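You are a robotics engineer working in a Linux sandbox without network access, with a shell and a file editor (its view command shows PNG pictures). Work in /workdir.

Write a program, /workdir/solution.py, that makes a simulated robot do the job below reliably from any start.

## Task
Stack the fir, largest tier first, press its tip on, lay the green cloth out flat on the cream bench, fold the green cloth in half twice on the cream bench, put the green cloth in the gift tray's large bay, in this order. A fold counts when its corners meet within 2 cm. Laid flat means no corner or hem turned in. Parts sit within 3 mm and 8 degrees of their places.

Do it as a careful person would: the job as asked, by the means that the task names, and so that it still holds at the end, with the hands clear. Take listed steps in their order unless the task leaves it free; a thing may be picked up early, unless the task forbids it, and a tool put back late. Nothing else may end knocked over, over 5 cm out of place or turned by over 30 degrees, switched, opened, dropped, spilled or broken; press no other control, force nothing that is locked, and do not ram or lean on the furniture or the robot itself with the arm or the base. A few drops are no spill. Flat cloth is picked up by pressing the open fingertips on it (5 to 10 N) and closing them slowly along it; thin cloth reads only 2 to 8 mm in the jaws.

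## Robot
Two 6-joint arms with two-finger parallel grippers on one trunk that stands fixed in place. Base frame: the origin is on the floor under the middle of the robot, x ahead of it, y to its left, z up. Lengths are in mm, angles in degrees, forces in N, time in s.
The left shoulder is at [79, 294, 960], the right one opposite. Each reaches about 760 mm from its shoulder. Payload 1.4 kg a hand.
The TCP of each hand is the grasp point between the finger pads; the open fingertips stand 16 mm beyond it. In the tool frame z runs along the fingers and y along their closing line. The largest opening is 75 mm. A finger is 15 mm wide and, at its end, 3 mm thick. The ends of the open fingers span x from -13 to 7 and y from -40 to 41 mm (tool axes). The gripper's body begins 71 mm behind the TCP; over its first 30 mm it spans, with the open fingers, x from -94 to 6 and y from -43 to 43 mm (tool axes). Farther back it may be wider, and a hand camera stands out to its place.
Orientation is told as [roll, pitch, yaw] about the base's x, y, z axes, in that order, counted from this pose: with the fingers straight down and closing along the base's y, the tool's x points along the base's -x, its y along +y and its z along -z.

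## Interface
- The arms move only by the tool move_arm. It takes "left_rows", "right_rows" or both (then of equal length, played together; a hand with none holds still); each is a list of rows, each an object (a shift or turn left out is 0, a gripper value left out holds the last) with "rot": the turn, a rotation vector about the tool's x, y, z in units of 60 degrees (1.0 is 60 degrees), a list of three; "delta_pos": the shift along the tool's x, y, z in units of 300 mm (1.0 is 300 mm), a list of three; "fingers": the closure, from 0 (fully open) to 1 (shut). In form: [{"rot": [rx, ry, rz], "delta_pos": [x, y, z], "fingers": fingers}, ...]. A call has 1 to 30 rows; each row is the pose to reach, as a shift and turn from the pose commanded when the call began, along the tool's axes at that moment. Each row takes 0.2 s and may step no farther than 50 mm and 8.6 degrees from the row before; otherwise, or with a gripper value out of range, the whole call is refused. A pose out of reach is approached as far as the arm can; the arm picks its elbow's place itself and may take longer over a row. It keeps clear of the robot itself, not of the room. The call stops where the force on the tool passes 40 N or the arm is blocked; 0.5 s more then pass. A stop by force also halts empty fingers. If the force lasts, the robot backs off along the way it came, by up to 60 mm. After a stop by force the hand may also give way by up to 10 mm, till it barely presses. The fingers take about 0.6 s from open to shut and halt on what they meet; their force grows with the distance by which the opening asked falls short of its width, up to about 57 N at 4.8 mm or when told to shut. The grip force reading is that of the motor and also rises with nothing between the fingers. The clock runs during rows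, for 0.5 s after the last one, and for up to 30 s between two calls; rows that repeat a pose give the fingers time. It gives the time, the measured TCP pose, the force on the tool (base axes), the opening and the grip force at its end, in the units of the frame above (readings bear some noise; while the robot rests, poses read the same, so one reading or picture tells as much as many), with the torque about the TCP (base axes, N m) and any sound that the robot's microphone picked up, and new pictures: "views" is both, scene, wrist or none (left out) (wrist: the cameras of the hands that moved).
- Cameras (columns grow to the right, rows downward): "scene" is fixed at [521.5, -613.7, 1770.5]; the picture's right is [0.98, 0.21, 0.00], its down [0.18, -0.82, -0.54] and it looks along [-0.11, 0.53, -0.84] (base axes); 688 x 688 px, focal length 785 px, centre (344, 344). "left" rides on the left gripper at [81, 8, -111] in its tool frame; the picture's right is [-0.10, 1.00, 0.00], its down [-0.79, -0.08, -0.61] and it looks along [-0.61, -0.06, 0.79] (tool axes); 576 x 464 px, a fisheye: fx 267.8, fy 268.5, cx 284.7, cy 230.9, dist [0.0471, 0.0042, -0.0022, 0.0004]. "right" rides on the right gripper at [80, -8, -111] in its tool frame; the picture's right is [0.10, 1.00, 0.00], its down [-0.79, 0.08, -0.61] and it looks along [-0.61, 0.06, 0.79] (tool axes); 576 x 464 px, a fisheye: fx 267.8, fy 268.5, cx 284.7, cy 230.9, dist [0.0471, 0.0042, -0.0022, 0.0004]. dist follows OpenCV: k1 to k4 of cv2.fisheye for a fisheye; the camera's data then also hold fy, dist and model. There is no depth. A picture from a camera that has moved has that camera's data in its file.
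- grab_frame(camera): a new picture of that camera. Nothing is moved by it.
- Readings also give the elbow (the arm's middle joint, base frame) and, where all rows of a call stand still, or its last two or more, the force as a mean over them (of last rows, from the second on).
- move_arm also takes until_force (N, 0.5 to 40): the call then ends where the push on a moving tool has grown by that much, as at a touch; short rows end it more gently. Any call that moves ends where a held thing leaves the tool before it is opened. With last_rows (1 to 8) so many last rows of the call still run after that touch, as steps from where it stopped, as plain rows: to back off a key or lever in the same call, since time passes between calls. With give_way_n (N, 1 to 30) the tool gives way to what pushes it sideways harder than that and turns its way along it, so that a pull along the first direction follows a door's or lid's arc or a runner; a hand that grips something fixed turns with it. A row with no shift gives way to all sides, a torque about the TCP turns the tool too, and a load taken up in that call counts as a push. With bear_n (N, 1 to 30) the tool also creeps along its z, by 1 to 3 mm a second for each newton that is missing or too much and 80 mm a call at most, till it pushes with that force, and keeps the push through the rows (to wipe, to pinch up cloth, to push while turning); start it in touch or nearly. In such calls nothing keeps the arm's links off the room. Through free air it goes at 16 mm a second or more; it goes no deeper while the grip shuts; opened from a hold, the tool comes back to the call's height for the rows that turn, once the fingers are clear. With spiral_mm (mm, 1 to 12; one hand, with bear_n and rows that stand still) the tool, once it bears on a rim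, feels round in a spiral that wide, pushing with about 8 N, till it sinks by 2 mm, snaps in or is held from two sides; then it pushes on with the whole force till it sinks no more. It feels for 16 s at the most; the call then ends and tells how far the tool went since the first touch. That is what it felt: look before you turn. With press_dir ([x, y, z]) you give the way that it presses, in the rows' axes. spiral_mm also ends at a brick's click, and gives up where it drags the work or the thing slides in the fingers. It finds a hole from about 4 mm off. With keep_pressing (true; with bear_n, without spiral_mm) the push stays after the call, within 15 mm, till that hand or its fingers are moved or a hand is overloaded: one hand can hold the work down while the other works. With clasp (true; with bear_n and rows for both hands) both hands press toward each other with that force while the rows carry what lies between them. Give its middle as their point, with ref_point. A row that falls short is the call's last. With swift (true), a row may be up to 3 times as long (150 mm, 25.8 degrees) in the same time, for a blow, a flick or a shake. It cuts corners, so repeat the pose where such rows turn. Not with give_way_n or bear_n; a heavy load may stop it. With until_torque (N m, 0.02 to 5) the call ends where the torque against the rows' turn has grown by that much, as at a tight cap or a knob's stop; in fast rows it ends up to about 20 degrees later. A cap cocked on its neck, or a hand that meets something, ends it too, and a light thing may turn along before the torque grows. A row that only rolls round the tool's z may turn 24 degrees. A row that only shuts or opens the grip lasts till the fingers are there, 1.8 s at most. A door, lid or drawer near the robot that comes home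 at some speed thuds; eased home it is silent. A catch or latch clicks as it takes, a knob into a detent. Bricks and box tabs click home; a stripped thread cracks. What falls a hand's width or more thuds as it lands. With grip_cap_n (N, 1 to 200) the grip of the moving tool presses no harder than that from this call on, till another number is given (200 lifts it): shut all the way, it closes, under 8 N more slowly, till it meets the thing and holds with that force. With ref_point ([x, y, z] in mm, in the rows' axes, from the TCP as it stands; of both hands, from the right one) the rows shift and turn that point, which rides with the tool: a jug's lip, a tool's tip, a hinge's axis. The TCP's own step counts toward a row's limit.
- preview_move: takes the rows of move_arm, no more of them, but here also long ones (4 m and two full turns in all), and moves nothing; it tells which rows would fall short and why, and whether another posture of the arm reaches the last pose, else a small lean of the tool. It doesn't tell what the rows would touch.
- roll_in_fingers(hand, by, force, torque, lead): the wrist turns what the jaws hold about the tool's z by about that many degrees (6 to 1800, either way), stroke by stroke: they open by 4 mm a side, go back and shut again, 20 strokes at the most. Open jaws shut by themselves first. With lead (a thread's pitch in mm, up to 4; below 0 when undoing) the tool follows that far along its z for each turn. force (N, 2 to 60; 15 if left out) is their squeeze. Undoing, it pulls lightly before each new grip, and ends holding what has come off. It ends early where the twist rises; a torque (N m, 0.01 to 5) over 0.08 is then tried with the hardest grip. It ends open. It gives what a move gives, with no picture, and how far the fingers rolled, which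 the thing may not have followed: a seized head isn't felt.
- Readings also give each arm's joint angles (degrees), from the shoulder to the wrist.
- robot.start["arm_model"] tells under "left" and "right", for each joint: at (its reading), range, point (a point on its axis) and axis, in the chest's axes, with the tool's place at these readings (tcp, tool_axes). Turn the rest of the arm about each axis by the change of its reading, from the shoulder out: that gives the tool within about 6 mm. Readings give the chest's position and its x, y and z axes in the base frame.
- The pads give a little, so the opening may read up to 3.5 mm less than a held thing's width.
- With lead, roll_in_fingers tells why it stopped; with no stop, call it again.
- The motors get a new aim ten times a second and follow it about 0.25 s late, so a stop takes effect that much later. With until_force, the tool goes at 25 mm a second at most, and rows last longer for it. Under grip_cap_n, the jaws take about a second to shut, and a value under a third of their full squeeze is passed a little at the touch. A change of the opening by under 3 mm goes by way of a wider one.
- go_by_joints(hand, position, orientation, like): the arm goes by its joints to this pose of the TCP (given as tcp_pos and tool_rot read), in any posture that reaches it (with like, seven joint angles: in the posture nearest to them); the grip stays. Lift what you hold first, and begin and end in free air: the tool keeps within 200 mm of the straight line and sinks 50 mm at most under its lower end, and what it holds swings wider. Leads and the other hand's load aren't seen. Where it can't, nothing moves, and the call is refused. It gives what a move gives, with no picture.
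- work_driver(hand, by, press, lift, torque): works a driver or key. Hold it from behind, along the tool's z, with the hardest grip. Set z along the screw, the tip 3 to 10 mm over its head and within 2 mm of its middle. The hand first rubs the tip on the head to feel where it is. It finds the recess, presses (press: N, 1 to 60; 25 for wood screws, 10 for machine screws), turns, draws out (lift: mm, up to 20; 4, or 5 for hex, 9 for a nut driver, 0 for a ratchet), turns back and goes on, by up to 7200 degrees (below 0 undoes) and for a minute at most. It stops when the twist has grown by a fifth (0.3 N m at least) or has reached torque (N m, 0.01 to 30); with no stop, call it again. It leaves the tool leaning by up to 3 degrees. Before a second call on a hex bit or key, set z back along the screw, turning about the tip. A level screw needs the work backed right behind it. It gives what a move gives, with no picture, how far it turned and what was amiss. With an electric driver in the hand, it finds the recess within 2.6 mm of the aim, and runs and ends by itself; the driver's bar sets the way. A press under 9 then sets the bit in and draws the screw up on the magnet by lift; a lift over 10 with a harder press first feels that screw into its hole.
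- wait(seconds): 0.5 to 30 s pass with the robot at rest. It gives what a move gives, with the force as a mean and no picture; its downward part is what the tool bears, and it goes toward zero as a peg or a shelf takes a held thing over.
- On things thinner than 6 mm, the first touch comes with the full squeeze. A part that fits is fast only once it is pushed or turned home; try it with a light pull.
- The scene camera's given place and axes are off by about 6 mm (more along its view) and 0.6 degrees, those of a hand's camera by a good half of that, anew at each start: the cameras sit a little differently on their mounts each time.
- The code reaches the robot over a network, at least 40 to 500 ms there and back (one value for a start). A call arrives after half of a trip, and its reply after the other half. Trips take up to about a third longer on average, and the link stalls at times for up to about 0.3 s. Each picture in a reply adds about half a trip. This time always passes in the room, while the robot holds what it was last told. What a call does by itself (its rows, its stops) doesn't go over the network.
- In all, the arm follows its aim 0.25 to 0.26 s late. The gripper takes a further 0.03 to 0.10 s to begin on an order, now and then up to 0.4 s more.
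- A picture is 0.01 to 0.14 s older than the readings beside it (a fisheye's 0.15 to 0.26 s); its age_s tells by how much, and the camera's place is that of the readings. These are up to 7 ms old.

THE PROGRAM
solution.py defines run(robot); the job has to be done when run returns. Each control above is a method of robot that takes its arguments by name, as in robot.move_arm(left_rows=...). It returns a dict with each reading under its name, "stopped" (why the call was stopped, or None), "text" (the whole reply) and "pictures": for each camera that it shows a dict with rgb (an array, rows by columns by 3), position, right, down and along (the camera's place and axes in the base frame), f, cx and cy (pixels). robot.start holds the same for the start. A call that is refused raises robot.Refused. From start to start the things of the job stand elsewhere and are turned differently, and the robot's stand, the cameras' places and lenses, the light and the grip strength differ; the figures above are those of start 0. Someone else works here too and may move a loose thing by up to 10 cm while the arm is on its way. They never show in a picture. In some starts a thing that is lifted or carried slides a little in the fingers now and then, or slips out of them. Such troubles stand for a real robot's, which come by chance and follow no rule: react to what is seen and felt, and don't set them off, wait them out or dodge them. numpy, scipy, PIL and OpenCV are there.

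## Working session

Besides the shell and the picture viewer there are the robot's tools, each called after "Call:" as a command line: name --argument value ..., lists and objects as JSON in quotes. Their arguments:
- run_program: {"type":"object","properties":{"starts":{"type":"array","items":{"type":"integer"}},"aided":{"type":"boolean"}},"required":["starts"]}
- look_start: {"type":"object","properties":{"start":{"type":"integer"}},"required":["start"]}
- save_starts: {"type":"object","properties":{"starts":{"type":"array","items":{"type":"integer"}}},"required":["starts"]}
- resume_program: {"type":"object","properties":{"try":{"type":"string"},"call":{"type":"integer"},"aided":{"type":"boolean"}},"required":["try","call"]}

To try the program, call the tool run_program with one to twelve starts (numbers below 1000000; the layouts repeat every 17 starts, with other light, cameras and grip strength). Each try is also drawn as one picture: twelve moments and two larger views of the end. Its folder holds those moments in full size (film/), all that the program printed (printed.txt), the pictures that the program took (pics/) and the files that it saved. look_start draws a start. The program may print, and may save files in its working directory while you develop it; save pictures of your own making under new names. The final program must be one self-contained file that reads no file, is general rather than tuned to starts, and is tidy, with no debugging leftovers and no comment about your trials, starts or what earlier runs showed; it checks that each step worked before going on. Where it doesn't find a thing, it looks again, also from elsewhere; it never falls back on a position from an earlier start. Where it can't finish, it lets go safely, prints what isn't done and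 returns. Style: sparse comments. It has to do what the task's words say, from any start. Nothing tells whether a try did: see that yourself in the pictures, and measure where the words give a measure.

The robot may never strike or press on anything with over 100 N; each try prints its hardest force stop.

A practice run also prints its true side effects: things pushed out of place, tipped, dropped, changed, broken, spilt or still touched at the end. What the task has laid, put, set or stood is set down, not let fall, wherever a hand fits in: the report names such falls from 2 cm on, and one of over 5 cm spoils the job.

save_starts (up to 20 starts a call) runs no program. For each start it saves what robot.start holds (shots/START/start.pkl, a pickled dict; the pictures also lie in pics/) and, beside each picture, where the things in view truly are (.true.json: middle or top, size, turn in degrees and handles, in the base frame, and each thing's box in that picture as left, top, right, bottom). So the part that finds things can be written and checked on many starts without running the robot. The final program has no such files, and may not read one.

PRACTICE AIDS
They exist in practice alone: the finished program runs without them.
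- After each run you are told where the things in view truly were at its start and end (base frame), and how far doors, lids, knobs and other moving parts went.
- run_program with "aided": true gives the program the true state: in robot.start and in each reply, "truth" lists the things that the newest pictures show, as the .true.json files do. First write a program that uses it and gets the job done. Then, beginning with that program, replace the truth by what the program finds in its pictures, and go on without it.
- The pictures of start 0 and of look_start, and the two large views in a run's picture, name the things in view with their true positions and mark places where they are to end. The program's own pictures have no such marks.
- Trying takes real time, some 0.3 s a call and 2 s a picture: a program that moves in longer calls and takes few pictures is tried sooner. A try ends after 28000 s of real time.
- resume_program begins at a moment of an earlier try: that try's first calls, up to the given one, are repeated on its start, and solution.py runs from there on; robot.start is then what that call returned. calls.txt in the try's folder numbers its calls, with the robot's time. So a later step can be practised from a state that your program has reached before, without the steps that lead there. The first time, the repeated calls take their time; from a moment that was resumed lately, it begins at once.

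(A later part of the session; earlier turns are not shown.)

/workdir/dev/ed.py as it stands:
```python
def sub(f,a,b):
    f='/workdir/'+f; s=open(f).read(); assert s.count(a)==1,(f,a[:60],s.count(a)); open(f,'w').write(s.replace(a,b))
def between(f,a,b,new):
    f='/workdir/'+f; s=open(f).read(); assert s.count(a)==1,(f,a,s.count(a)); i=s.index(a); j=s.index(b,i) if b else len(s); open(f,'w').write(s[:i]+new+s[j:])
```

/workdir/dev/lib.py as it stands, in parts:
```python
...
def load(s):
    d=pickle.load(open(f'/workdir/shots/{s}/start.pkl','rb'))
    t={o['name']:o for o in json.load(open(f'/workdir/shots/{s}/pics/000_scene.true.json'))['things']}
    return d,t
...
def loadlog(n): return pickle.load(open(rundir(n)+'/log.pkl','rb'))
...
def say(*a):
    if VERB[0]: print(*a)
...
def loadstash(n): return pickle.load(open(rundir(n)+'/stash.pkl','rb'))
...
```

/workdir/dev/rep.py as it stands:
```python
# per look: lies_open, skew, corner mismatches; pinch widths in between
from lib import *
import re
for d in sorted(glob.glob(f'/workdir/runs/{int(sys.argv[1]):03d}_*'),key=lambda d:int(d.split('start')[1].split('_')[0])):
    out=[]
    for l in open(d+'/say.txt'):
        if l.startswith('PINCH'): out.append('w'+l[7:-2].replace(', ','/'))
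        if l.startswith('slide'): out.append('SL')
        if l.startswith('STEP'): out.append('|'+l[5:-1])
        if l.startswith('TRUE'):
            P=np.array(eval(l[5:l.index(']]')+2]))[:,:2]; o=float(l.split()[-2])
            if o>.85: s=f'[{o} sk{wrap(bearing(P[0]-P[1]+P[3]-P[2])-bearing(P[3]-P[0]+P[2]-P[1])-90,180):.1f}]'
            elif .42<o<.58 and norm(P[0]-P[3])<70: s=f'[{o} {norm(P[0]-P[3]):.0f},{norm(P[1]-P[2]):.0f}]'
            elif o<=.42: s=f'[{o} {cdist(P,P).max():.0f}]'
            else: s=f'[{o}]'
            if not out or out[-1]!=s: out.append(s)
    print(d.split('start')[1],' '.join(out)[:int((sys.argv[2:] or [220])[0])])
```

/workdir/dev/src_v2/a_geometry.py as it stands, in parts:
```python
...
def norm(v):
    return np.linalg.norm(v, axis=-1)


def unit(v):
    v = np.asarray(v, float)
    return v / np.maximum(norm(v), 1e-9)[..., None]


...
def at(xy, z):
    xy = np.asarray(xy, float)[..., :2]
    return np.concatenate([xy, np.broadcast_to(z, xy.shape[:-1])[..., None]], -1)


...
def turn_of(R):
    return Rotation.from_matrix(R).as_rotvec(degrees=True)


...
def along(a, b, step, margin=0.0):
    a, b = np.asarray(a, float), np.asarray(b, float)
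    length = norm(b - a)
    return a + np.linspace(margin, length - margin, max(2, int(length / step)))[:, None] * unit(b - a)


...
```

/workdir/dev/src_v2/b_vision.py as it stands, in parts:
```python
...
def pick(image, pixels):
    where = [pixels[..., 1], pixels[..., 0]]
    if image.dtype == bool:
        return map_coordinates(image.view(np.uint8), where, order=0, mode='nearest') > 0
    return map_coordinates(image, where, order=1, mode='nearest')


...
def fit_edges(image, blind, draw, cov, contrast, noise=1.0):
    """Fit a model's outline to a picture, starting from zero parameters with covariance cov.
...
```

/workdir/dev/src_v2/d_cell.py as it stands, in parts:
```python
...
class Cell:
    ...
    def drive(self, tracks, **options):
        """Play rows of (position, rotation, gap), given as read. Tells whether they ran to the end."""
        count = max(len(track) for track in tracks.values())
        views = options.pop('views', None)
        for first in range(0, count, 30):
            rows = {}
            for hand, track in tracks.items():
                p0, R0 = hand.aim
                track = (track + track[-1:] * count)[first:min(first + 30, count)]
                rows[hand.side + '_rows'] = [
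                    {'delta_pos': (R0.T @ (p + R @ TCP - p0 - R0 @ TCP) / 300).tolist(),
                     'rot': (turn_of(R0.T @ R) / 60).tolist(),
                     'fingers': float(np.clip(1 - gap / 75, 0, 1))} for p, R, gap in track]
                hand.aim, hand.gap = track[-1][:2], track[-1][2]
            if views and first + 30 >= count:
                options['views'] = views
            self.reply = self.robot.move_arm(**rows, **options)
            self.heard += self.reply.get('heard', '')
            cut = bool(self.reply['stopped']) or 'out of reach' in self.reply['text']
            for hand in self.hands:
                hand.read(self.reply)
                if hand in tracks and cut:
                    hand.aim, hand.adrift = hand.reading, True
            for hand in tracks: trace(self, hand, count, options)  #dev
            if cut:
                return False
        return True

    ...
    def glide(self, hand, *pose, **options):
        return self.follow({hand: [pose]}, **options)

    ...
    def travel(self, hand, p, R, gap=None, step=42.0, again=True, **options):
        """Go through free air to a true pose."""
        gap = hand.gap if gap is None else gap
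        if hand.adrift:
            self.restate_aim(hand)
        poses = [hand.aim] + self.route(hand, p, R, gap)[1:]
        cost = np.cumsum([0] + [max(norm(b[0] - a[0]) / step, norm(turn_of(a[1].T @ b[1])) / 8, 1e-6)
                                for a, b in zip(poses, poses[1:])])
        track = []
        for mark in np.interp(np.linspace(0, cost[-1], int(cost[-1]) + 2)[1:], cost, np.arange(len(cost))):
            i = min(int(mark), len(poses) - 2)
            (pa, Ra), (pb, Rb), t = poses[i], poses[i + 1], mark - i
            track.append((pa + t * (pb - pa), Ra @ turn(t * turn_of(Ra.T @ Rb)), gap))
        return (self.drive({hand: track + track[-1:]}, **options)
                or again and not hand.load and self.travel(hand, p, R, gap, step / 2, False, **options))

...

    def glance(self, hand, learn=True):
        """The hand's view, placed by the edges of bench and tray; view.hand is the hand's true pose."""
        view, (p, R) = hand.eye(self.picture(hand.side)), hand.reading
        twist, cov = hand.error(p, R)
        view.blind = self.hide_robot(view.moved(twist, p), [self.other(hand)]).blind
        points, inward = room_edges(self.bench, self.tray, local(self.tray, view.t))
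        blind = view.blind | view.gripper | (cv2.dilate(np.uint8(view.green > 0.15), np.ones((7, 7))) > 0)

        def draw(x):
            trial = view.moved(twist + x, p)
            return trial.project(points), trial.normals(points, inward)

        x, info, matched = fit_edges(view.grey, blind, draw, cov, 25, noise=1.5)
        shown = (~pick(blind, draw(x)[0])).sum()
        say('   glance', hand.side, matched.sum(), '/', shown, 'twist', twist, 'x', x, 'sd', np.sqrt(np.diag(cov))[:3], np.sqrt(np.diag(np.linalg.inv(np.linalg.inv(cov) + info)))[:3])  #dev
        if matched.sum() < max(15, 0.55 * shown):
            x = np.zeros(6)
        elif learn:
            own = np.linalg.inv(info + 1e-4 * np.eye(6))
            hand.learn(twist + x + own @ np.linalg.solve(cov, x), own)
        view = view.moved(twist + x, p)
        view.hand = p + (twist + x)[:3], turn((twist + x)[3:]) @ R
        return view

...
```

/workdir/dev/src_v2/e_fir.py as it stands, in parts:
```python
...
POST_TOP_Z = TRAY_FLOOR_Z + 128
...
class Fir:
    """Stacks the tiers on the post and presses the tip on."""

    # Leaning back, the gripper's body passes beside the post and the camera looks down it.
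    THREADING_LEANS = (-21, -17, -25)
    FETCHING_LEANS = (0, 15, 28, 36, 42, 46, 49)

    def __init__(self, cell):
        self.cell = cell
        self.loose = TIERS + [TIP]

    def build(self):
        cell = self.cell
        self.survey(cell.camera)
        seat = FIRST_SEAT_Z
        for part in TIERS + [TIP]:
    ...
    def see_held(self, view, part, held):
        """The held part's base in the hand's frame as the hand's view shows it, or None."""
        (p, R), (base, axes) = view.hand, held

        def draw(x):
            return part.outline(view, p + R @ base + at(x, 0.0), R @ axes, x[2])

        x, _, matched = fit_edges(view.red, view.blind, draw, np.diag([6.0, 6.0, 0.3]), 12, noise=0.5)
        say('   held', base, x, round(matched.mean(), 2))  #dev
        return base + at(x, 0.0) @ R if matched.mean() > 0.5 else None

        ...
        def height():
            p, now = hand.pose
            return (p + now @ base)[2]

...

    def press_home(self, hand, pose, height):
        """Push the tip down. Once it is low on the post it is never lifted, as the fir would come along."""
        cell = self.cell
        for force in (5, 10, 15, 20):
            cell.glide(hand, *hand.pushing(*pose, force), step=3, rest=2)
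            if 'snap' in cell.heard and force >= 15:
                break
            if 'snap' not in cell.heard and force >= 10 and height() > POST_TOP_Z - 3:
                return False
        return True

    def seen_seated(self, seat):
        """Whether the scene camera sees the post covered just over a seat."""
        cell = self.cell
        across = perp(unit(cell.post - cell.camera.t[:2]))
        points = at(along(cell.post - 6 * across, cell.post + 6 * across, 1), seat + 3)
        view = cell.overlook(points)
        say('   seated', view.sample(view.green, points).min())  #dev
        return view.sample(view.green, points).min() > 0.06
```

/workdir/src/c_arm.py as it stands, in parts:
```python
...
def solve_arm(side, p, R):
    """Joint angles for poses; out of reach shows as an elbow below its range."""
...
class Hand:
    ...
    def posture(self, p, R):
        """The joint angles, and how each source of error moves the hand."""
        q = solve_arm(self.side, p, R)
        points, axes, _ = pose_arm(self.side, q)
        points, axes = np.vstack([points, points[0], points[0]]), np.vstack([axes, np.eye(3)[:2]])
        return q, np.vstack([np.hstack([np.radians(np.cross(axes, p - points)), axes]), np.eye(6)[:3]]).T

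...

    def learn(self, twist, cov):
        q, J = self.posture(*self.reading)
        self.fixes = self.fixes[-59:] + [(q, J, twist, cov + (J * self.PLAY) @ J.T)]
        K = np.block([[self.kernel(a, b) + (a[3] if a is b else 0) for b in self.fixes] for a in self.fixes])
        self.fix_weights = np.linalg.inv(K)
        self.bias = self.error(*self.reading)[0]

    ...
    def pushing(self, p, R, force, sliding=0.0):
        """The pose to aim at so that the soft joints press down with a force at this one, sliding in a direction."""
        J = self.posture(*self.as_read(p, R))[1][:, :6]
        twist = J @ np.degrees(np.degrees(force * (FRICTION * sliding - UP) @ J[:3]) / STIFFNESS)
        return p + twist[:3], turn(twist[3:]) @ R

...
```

```bash
cd /workdir/dev; python3 - <<'E'
from ed import *
f='src/d_cell.py'
sub(f,'''        cost = np.cumsum([0] + [max(norm(b[0] - a[0]) / step, norm(turn_of(a[1].T @ b[1])) / 8, 1e-6)
                                for a, b in zip(poses, poses[1:])])
''','''        joints = np.abs(np.diff([solve_arm(hand.side, *pose) for pose in poses], axis=0)).max(1)
        cost = np.cumsum([0] + [max(norm(b[0] - a[0]) / step, norm(turn_of(a[1].T @ b[1])) / 8, q / 10, 1e-6)
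                                for a, b, q in zip(poses, poses[1:], joints)])
''')
sub(f,'''        count = max(len(track) for track in tracks.values())
        views = options.pop('views', None)
''','''        views = options.pop('views', None)
        # A picture is older than its readings, so the arms rest before it.
        count = max(len(track) for track in tracks.values()) + 2 * bool(views)
''')
sub(f,'''        x, info, matched = fit_edges(view.grey, blind, draw, cov, 25, noise=1.5)
        shown = (~pick(blind, draw(x)[0])).sum()
''','''        for doubt in (0, 1):
            cov = cov + doubt * np.diag(np.square([10, 10, 10, 1.5, 1.5, 1.5]))
            x, info, matched = fit_edges(view.grey, blind, draw, cov, 25, noise=1.5)
            shown = (~pick(blind, draw(x)[0])).sum()
            found = matched.sum() >= max(15 + 25 * doubt, (0.55 + 0.2 * doubt) * shown)
            if found:
                break
''')
sub(f,'''        if matched.sum() < max(15, 0.55 * shown):
            x = np.zeros(6)
        elif learn:
''','''        if not found:
            x = np.zeros(6)
        else:
''')
sub(f,"hand.learn(twist + x + own @ np.linalg.solve(cov, x), own)","hand.learn(twist + x + own @ np.linalg.solve(cov, x), own, afresh=doubt)")
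sub(f,"def glance(self, hand, learn=True):","def glance(self, hand):")
sub(f,"say('   glance', hand.side,","say('   glance' + '?' * doubt, hand.side,")
f='src/c_arm.py'
sub(f,'''    def learn(self, twist, cov):
        q, J = self.posture(*self.reading)
''','''    def learn(self, twist, cov, afresh):
        q, J = self.posture(*self.reading)
        if afresh:
            self.fixes = [fix for fix in self.fixes if norm((fix[0] - q) / self.POSTURE_SCALE) > 1.5]
''')
f='src/e_fir.py'
sub(f,"        return base + at(x, 0.0) @ R if matched.mean() > 0.5 else None","        return base + at(x[:2] + self.SIGHT_OFFSET * unit(R[:2, 0]), 0.0) @ R if matched.mean() > 0.5 else None")
sub(f,"    FETCHING_LEANS = (0, 15, 28, 36, 42, 46, 49)\n","    FETCHING_LEANS = (0, 15, 28, 36, 42, 46, 49)\n    SIGHT_OFFSET = 1.3  # a held part lies this much nearer to the camera's side than its outline shows\n")
between(f,"    def press_home(","    def seen_seated(",'''    def press_home(self, hand, pose, height):
        """Push the tip down till it snaps. Once it is low on the post it is never lifted, as the fir would come along."""
        cell = self.cell
        for force in (5, 10, 15, 20):
            cell.glide(hand, *hand.pushing(*pose, force), step=3, rest=2)
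            if force >= 15 if 'snap' in cell.heard else force >= 10 and height() > POST_TOP_Z - 4.5:
                break
        return 'snap' in cell.heard or height() < POST_TOP_Z - 8

''')
E
python3 film.py 200 8 23:0 23:2 23:3 23:5 23:7 23:9 23:12 -t c.look,d.look,f.hang,f.look
```

```text
(no output)
```

View /workdir/dev/a.jpg

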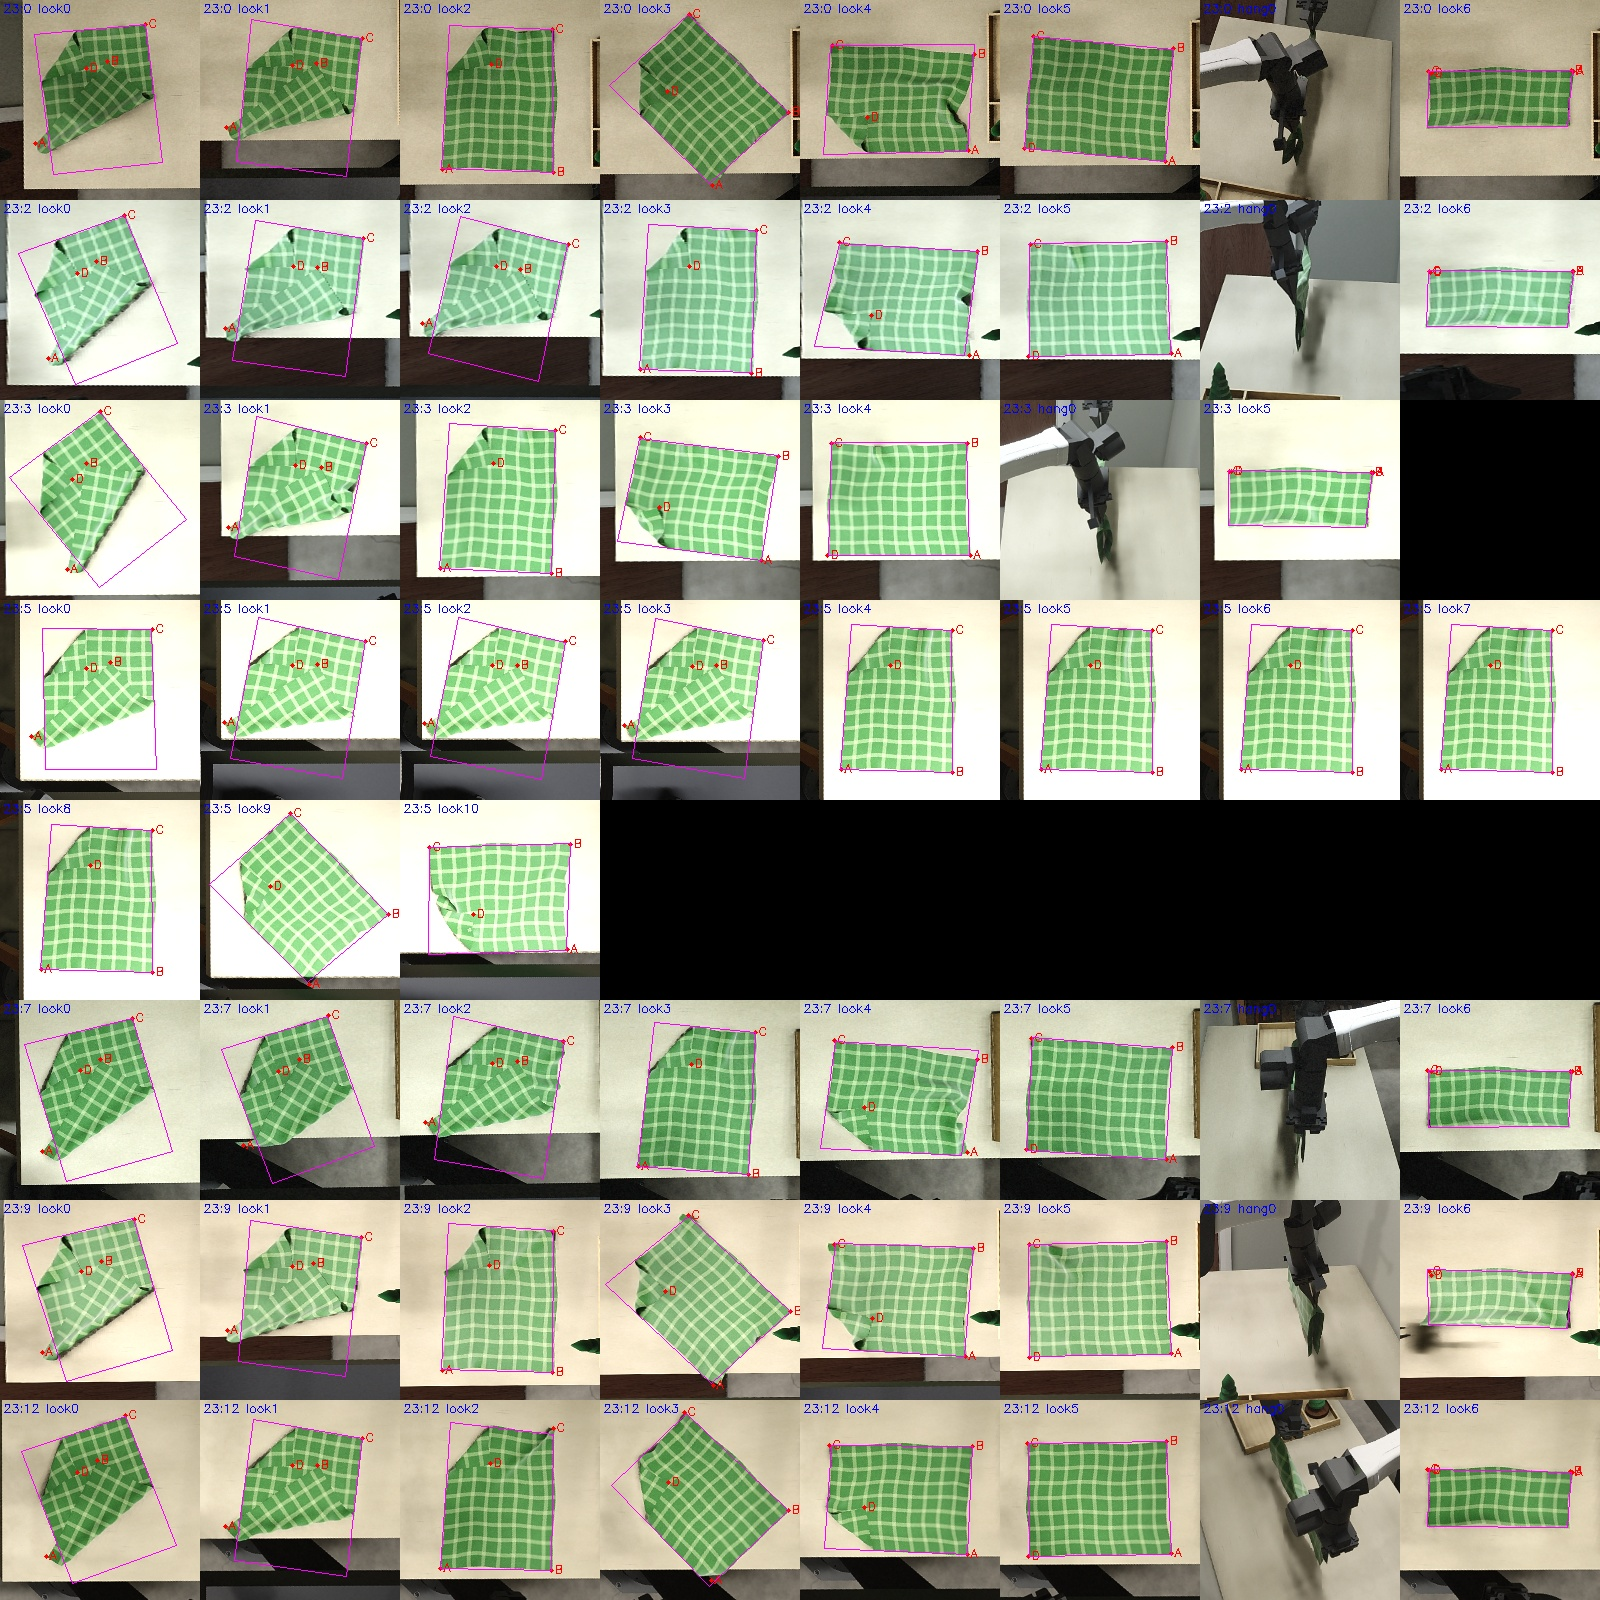

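```bash
cd /workdir/dev; grep "shows\|Failed" ../runs/023_start5/say.txt | tr '\n' ' ' | cut -c1-400; python3 film.py 200 9 23:0 23:2 23:3 23:7 23:9 23:12 -t g.look,g.in,g.half,p.look,p.in
```

```text
   shows 215 1.0    shows 211 1.0    shows 132 1.0    shows 256 0.98    shows 207 0.98    shows 125 0.82    shows 219 1.0    shows 210 0.99    shows 125 1.0    shows 69 1.0    shows 70 1.0    shows 69 1.0    shows 206 1.0    shows 68 1.0    shows 184 1.0    shows 225 1.0     raise Failed('the hands cannot take hold of the cloth') <run_path>.Failed: the hands cannot take hold of the cloth 
```

View /workdir/dev/a.jpg

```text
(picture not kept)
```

```bash
cd /workdir/dev; cp -r ../src src_v3; cat x5.py | cut -c1-220; for r in 018 019 020; do grep -h "PINCH\|TRUE" ../runs/${r}_*/say.txt | cut -c1-120; done; python3 rep.py 16 | sed 's/.*|f/|f/' | cut -c1-100; python3 rep.py 17 | sed 's/.*|f/|f/' | cut -c1-100; grep -v "glance\|lags\|^  \." ../runs/023_start5/say.txt | grep -A12 "STEP d" | tail -13 | cut -c1-140; python3 - <<'E'
import pickle
log=pickle.load(open('/workdir/runs/023_start5/log.pkl','rb'))
for k,l in enumerate(log):
    t=l[2]['text']
    if 'out of reach' in t: i=t.index('out of reach'); print(k,t[max(0,i-60):i+160].replace('\n',' '))
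E
```

```text
def truth(C):
    cell = C.cell; t = cell.robot.truth['green cloth']; return cell.W(t['own_corners'])
def aim_at(cell, hand, target, dist=310):
    best = -1e9, None
    for az in range(0, 360, 15):
        for lean in range(0, 50, 10):
            R = attitude(az, lean); d = R @ [-0.3, 0, 0.95]; p = target - dist * d - R @ [81, 0, -127]
            if p[2] < 780: continue
            m = min(slack(hand.side, *hand.as_read(p, R)), 6) + min(cell.clearance(hand, p, R, 75), 30) + min(ball_gap(arm_balls(hand.side, p, R, 75), cell.other(hand).balls), 90) * .5 + 0.1 * lean
            if m > best[0]: best = m, p, R
    cell.travel(hand, best[1], best[2], 75)
def spy(C, hand, tag, target):
    cell = C.cell; cell.reply = {'pictures': {}}; v = hand.eye(cell.picture(hand.side)); v = v.moved(hand.error(*hand.reading)[0], hand.reading[0]); v.hand = hand.pose
    stash(cell, tag, v, raw=(np.array(target) - [0, 0, 370]) * [1, 1, 2], half=120)
def line(knots, n=25): return np.vstack([np.linspace(a, b, int(norm(np.subtract(b, a)) / n) + 2)[1:] for a, b in zip(knots, knots[1:])])
def edge_pinch(C, hand, hem, trail, gap, out, force):
    cell = C.cell; u = at(heading(trail), 0.)
    s = Stroke([[*hem + (gap / 2 - out) * heading(trail), 1, trail]], gap, PINCH_STANCES)
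    s = max(s.choices(cell, hand), key=lambda c: c[0])[1]
    C.approach([s]); other = cell.other(hand); target = at(hem + 20 * heading(trail), 750.); aim_at(cell, other, target)
    p, R = cell.press({hand: s.pose(0)}, force)[hand]
    for ts in ((.12, .25, .37, .5), (.62, .75, .87, 1)):
        cell.follow({hand: [(*hand.pushing(p + t * X['drift'] * gap / 2 * u, R, force), gap * (1 - t)) for t in ts]}, rest=1)
        wrist(cell, hand, 'pinch')
    spy(C, other, 'spy', target); say('PINCH', [hand.width]); cell.make_way(other)
    return s.pose(0)[0] + X['drift'] * gap / 2 * u, R
def experiment(robot):
    cell = setup(robot); C = Cloth(cell); C.size = np.array([298., 186]); S = C.look(np.array([425, 116, 92.]))
    hand = cell.right; c = S.corners; hem = (c[0] + c[3]) / 2 + X['off'] * heading(0); trail = S.frame[2]; u = at(heading(trail), 0.)
    p, R = edge_pinch(C, hand, hem, trail, X['gap'], X['out'], X['force'])
    L = 298 - X['gap'] + X['out']; b = p + [-30, 0, 0]
    C.proceed({hand: tilted_way(hand, [(q, R) for q in line([p, p + 30 * UP, b + 60 * u + (L + 25) * UP])])}, step=24, rest=2); snap(C, 'hang')
    C.proceed({hand: tilted_way(hand, [(q, R) for q in line([b + 60 * u + (L + 25) * UP, b - 25 * u + (L + 15) * UP, b + 15 * u + (L - 15) * UP, b + 145 * u + (L - 140) * UP])])}, step=16, rest=2); snap(C, 'half')
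    C.proceed({hand: tilted_way(hand, [(q, R) for q in line([b + 145 * u + (L - 140) * UP, b + 70 * u + 65 * UP, b + 15 * u + 12 * UP])])}, step=12, rest=2); snap(C, 'laid')
    C.proceed({hand: [(b + 15 * u + 12 * UP, R, 40)]}, rest=2); C.leave([hand])
    C.size = np.array([186., 149]); S = C.look(np.array([*(b + 72 * u)[:2], trail - 90]))
    c = S.corners; k = np.argsort(c[:, 1])[:2]; hem = c[k].mean(0) + X['off'] * heading(0)
    p, R = edge_pinch(C, hand, hem, trail, X['gap'] + 15, X['out'], X['force']); L = 100
    C.proceed({hand: tilted_way(hand, [(q, R) for q in line([p, p + 30 * UP, p + 120 * u + (L + 60) * UP])])}, step=24, rest=2); snap(C, 'hang')
    C.proceed({hand: tilted_way(hand, [(q, R) for q in line([p + 120 * u + (L + 60) * UP, p + 100 * u + L * UP, p + 10 * UP])])}, step=16, rest=2)
    C.proceed({hand: [(p + 12 * UP, R, 50)]}, rest=2); C.leave([hand]); C.look(S.frame)
TRUE [[509, 274, 741], [524, -25, 741], [526, -27, 741], [511, 273, 741]] 0.52 760.0
TRUE [[509, 274, 741], [524, -25, 741], [526, -27, 741], [511, 273, 741]] 0.52 760.0
PINCH [21.4]
TRUE [[509, 274, 741], [524, -25, 741], [526, -27, 741], [511, 273, 741]] 0.52 760.0
PINCH [27.0]
TRUE [[509, 274, 741], [524, -25, 741], [526, -27, 741], [511, 273, 741]] 0.52 760.0
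TRUE [[509, 274, 741], [524, -25, 741], [526, -27, 741], [511, 273, 741]] 0.52 760.0
PINCH [2.0]
TRUE [[445, 87, 741], [324, -82, 741], [488, 29, 748], [470, -44, 741]] 0.25 780.0
PINCH [7.9]
TRUE [[441, 112, 741], [363, 36, 742], [491, 9, 741], [476, 140, 742]] 0.2 803.0
5 [0.64] w2.2/2.3 [0.61] w1.8/0.0 w1.8/2.0 [0.97 sk8.0] w1.8/1.8 [0.52 4,16] w9.4 [0.24 35] w2.3 [0.
22 [0.64] w2.3/1.9 [0.61] w1.9/1.9 [1.0 sk1.7] w1.9/1.9 [0.5 11,6] w1.5 [0.3 292] w2.7 [0.3 208]
39 [0.64] w2.2/1.9 [0.61] w1.9/1.6 [0.96 sk-4.6] w1.6/1.9 [0.5 66,46] w2.6 [0.28 135] w1.9 [0.36 323
56 [0.64] w2.1/2.0 [0.67] w1.8/1.5 [1.0 sk2.2] w2.0/2.1 [0.53 24,28] w1.7 [0.31 299] SL [0.32 299] S
73 [0.64] w2.0/2.0 [0.69]
90 [0.64] w2.2/2.2 [0.61] w1.9/1.6 [0.95 sk10.5] w1.9/1.9 [0.51 6,6] w1.9 [0.33 286] SL [0.34 285] S
107 [0.64] w1.9/1.9 [0.7]
124 [0.64] w2.1/2.4 [0.7] w1.8/0.0 w1.8/2.1 [0.98 sk2.7] w1.8/1.8 [0.54 26,45] w1.8 [0.33 284] w3.1 
141 [0.64] w2.0/2.0 [0.69] w2.0/1.7 [0.97 sk3.6] w1.7/2.0 [0.49 33,34] w2.6 [0.23 53]
158 [0.64] w2.0/2.0 [0.7]
175 [0.64] w2.0/2.0 [0.67] w1.7/1.7 [0.91 sk5.4] w1.7/1.7 [0.51 59,35] w2.4 [0.28 88] SL [0.28 93] S
192 [0.64] w2.0/2.3 [0.68] w1.9/1.6 [0.93 sk10.6] w1.8/1.8 [0.56 64,37] w1.8 [0.24 266] SL [0.26 264
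|f w1.8/2.0 [0.54 39,64] |r [0.56 45,62] |g w2.7/2.9 [0.3 115]
|f w1.9/2.3 [0.45 54,90] |r [0.44 35,66] |g w11.0/3.8 [0.28 103]
|f w1.9/1.9 [0.51 28,32] |r [0.52 28,31] |g w13.1/3.2 [0.28 80]
|f w2.0/2.0 [0.49 41,24] |r [0.49 40,18] |g w8.4/2.2 [0.27 121]
|f w2.2/2.2 [0.51 45,58] |r [0.51 45,55] |g [0.51 45,55]
|f w1.9/2.2 [0.51 29,15] |r [0.53 29,14] |g w12.2/8.4 [0.3 97]
|f w7.7/0.0 w7.7/1.9 [0.51 37,52] |r [0.51 26,51] |g w2.2/3.2 [0.27 126]
|f w2.1/2.4 [0.48 59,67] |r [0.47 62,69] |g w11.9/2.1 [0.32 121]
|f w2.0/2.0 [0.57 41,91] |r [0.56 41,89] |g w2.3/2.6 [0.28 91]
|f w0.0/2.0 w1.7/2.0 [0.48 53,56] |r [0.49 33,45] |g w2.4/4.1 [0.33 180]
|f w2.0/2.0 [0.52 17,17] |r [0.52 18,16] |g w8.5/0.0 w8.5/0.0 w8.5/1.4 [0.29 203]
|f w2.0/2.2 [0.47 24,16] |r [0.48 24,12] |g w3.1/0.0 w3.1/0.0 w3.1/0.0 [0.47 18,25]
STEP d
shift [424.6 148. -90. ] [370.2 130.9 -40. ] [array([156. , -2.8]), array([-122.1, -60.8])] strain 52 52
   shows 125 1.0
   RESTATE
   RESTATE
SHEET [436.6 152.6 178. ] [78, 2, 1, 1] [387. 297. 379. 268.] area 0.915
TRUE [[250, 306, 741], [241, 11, 741], [620, 11, 741], [527, 175, 741]] 0.94 757.0
shift [424.6 148. -89.1] [371.1 131.5 -39.1] [array([156. , -2.7]), array([-122.1, -60.6])] strain 52 52
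   shows 69 1.0
   RESTATE
   RESTATE
SHEET [436.6 152.5 178. ] [78, 2, 1, 1] [387. 297. 379. 267.] area 0.915
TRUE [[250, 306, 741], [241, 11, 741], [620, 11, 741], [527, 175, 741]] 0.94 757.0
169 0, 89.5, 88.0] left_elbow: [309.8, 280.0, 1089.0] left hand out of reach, approached as far as the arm can: row 13 (row 13: the arm would meet the other arm; short by 33.0 mm and 7.0 degrees) right_tcp_pos: [271.8, 174.2
171 1, 89.4, 94.1] left_elbow: [310.0, 279.0, 1089.1] left hand out of reach, approached as far as the arm can: row 10 (row 10: the arm would meet the other arm; short by 9.0 mm and 0.0 degrees) right_tcp_pos: [271.8, 174.2,
177 9, 89.4, 81.8] left_elbow: [300.1, 281.9, 1106.2] left hand out of reach, approached as far as the arm can: row 12 (row 12: the arm would meet the other arm; short by 25.0 mm and 5.0 degrees) right_tcp_pos: [271.4, 174.1
179 6, 89.5, 94.4] left_elbow: [299.2, 279.0, 1106.9] left hand out of reach, approached as far as the arm can: row 16 (row 16: the arm would meet the other arm; short by 23.0 mm and 0.0 degrees) right_tcp_pos: [271.4, 174.0
185 8, 89.6, 81.6] left_elbow: [301.0, 282.1, 1103.0] left hand out of reach, approached as far as the arm can: row 12 (row 12: the arm would meet the other arm; short by 27.0 mm and 6.0 degrees) right_tcp_pos: [273.7, 174.0
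187 8, 89.6, 94.4] left_elbow: [299.1, 278.9, 1105.0] left hand out of reach, approached as far as the arm can: row 16 (row 16: the arm would meet the other arm; short by 19.0 mm and 0.0 degrees) right_tcp_pos: [273.7, 174.1
193 8, 89.5, 82.7] left_elbow: [303.9, 282.1, 1098.9] left hand out of reach, approached as far as the arm can: row 12 (row 12: the arm would meet the other arm; short by 21.0 mm and 4.0 degrees) right_tcp_pos: [273.7, 171.4
194 7, 89.6, 94.9] left_elbow: [303.0, 278.1, 1100.1] left hand out of reach, approached as far as the arm can: row 16 (row 16: the arm would meet the other arm; short by 14.0 mm and 0.0 degrees) right_tcp_pos: [273.7, 171.4
```

```bash
cd /workdir/dev; python3 film.py 240 6 17:5 17:39 17:56 17:90 17:175 17:141 -t r.look,g.hang,g.look; grep -h "VAR" ../runs/017_start{5,39,56,90}/say.txt | cut -c1-200; grep -h "^plan" ../runs/017_start39/say.txt | tail -1
```

```text
plan [421.7 82.5 11.3] [380. 70. 0.] [('right', array([0. , -10. , 101.3]), array([-25.3, -9.1, 94.3])), ('left', array([0. , -40. , -78.7]), array([31.3, -35.6, -109.5]))]
```

View /workdir/dev/a.jpg

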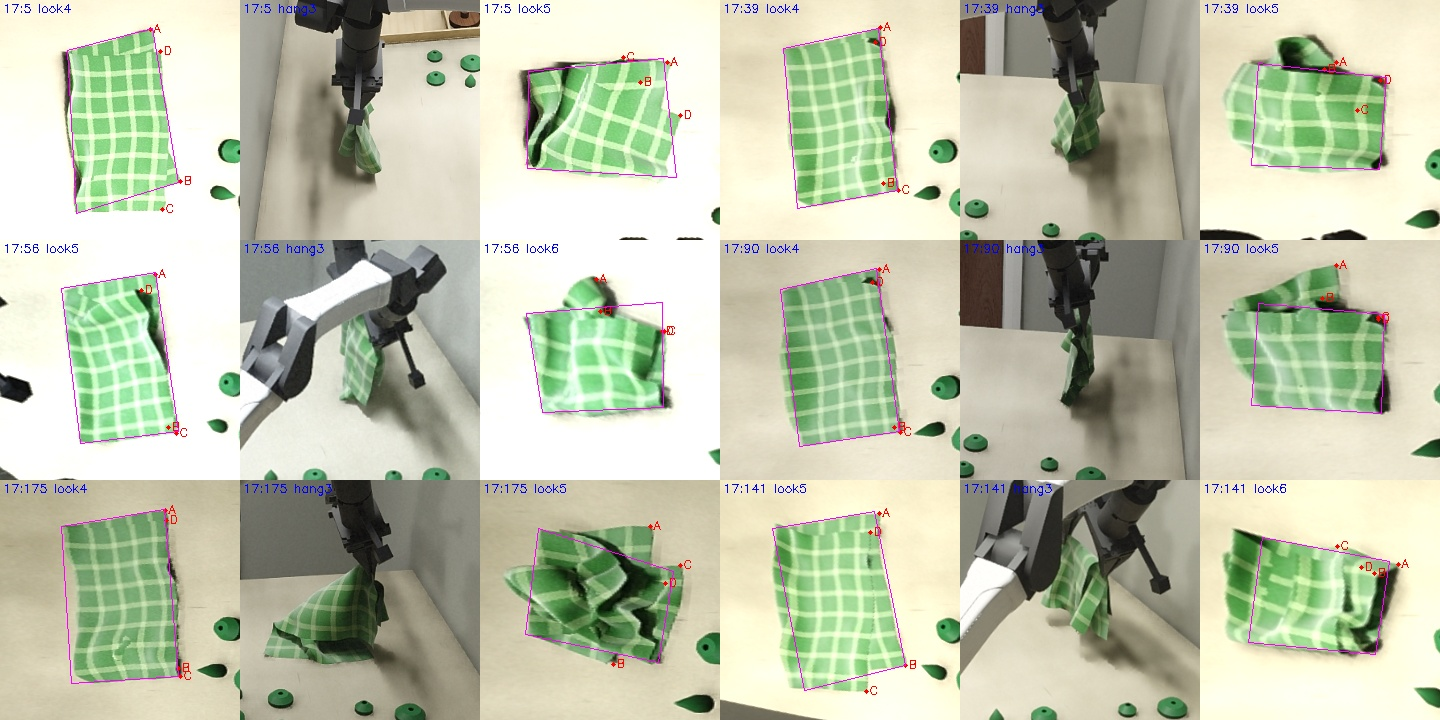

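```bash
cd /workdir/dev; cat > an6.py <<'E'
from lib import *
def P(log,k):
    for o in log[k][2].get('truth',[]):
        if o['name']=='green cloth': return np.array(o['own_corners']),o['top_z']
for n in ['17:5','17:39','17:56','17:90','17:141','17:124','17:107','17:22']:
    log=loadlog(n); S=loadstash(n); a=[s for s in S if s['tag']=='look' and s['step']=='r'][-1]; b=[s for s in S if s['tag']=='pinch' and s['step']=='g']
    if not b: continue
    out=[]
    for s in (a,b[0]):
        C,top=P(log,s['call']); out+=[f"AB {norm(C[0]-C[1]):.0f} CD {norm(C[2]-C[3]):.0f} top {top:.0f}"]
    print(n,' -> '.join(out),log[b[0]['call']-1][2].get('left_grip_width'),log[b[0]['call']-1][2].get('right_grip_width'))
log=loadlog(20)
for s in loadstash(20):
    r=P(log,s['call'])
    if r: print(s['tag'],np.int32(r[0]).tolist(),r[1])
E
python3 an6.py; python3 film.py 300 4 17:39 17:56 17:90 17:141 -t g.pinch
```

```text
17:5 AB 291 CD 296 top 758 -> AB 248 CD 232 top 770 2.9 2.7
17:39 AB 291 CD 282 top 762 -> AB 248 CD 224 top 772 3.2 13.1
17:56 AB 289 CD 275 top 777 -> AB 222 CD 207 top 776 2.2 8.4
17:90 AB 299 CD 285 top 759 -> AB 249 CD 225 top 770 8.4 12.2
17:141 AB 289 CD 297 top 758 -> AB 212 CD 248 top 786 2.6 2.3
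17:124 AB 293 CD 282 top 766 -> AB 237 CD 226 top 775 2.1 11.9
17:107 AB 243 CD 282 top 763 -> AB 209 CD 228 top 772 3.2 2.2
17:22 AB 245 CD 296 top 770 -> AB 213 CD 239 top 784 3.8 11.0
look [[513, 276, 741], [527, -23, 741], [529, -25, 741], [515, 275, 741]] 760.0
hover [[513, 276, 741], [527, -23, 741], [529, -25, 741], [515, 275, 741]] 760.0
pinch [[512, 270, 741], [525, -28, 741], [526, -31, 742], [514, 268, 741]] 760.0
pinch [[510, 262, 741], [518, -33, 741], [514, -43, 741], [513, 256, 742]] 760.0
spy [[510, 262, 741], [518, -33, 741], [514, -43, 741], [513, 256, 742]] 760.0
hang [[487, 124, 741], [309, 14, 776], [446, -8, 1018], [474, 43, 751]] 1036.0
half [[449, 90, 741], [332, -60, 741], [464, 86, 853], [477, -34, 741]] 872.0
laid [[448, 89, 741], [327, -67, 741], [489, 31, 751], [474, -41, 741]] 790.0
look [[448, 89, 741], [327, -80, 741], [491, 31, 748], [473, -42, 741]] 780.0
hover [[448, 89, 741], [327, -80, 741], [491, 31, 748], [473, -42, 741]] 780.0
pinch [[446, 87, 741], [344, -90, 741], [493, 35, 747], [472, -44, 741]] 779.0
pinch [[447, 87, 741], [364, -89, 751], [489, 33, 741], [471, -46, 741]] 785.0
spy [[447, 87, 741], [364, -89, 751], [489, 33, 741], [471, -46, 741]] 785.0
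hang [[441, 107, 741], [368, 74, 810], [460, 78, 904], [490, 125, 741]] 939.0
look [[444, 114, 741], [366, 38, 742], [494, 11, 741], [479, 142, 742]] 803.0
```

View /workdir/dev/a.jpg

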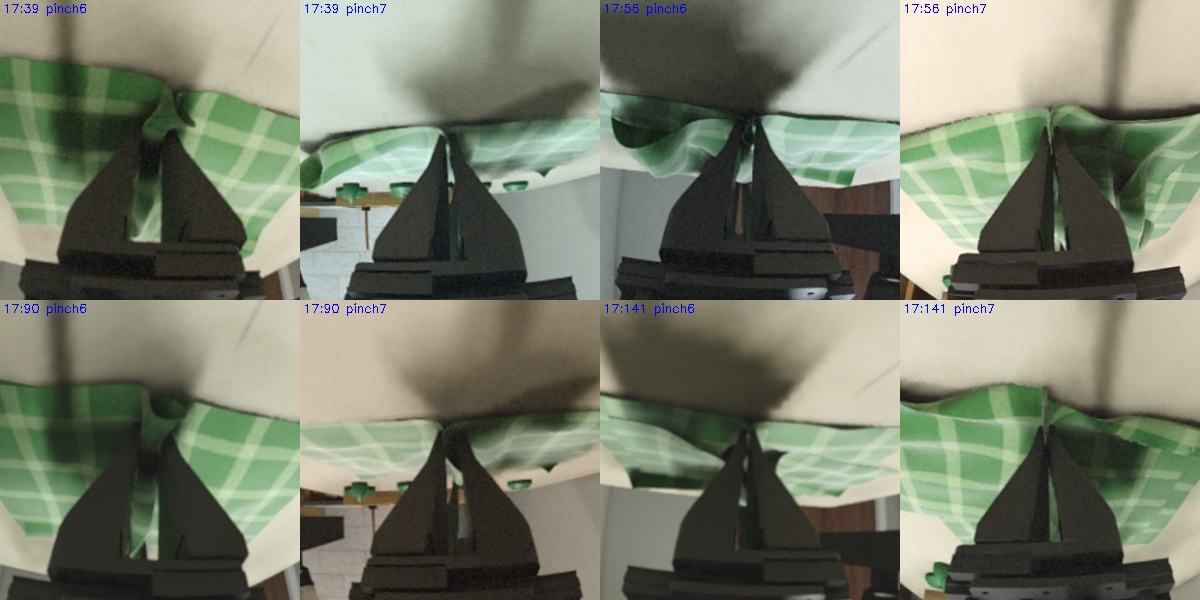

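```bash
cd /workdir/dev; python3 film.py 220 7 23:2 23:9 23:12 -t p.meet,p.pass,p.over; for s in 2 9 12; do awk '/STEP p/{f=1} f' ../runs/023_start$s/say.txt | grep "SNAP\|TRUE" | cut -c1-110; echo; done
```

```text
TRUE [[493, 242, 741], [495, 247, 742], [494, 220, 746], [496, 232, 745]] 0.29 760.0
TRUE [[491, 275, 741], [493, 280, 741], [492, 254, 747], [493, 265, 746]] 0.25 755.0
SNAP pass [[485, 67, 741], [459, 61, 741], [395, 71, 747], [420, 3, 782]]
SNAP pass [[485, 67, 741], [459, 61, 741], [395, 71, 747], [420, 3, 782]]
SNAP pass [[485, 67, 741], [459, 61, 741], [394, 71, 746], [425, 6, 780]]

TRUE [[488, 341, 741], [492, 345, 741], [485, 317, 741], [474, 322, 742]] 0.27 759.0
SNAP pass [[455, -1, 796], [456, -5, 797], [439, -5, 775], [439, -1, 786]]
SNAP pass [[462, 9, 794], [467, 4, 797], [465, -3, 778], [456, 2, 789]]
SNAP over [[440, -233, 746], [458, -224, 746], [466, -157, 771], [469, -126, 798]]
TRUE [[444, -226, 746], [463, -213, 746], [448, -205, 764], [438, -215, 766]] 0.22 788.0

TRUE [[483, 332, 741], [485, 337, 741], [482, 316, 741], [482, 324, 746]] 0.25 755.0
SNAP pass [[462, -13, 789], [459, -12, 794], [453, -6, 774], [452, -16, 786]]
SNAP pass [[479, 48, 786], [474, 42, 791], [458, 7, 771], [464, 0, 784]]
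SNAP over [[434, -246, 778], [440, -239, 793], [420, -166, 773], [425, -149, 797]]
TRUE [[440, -240, 746], [458, -220, 746], [445, -196, 747], [430, -219, 746]] 0.23 794.0
```

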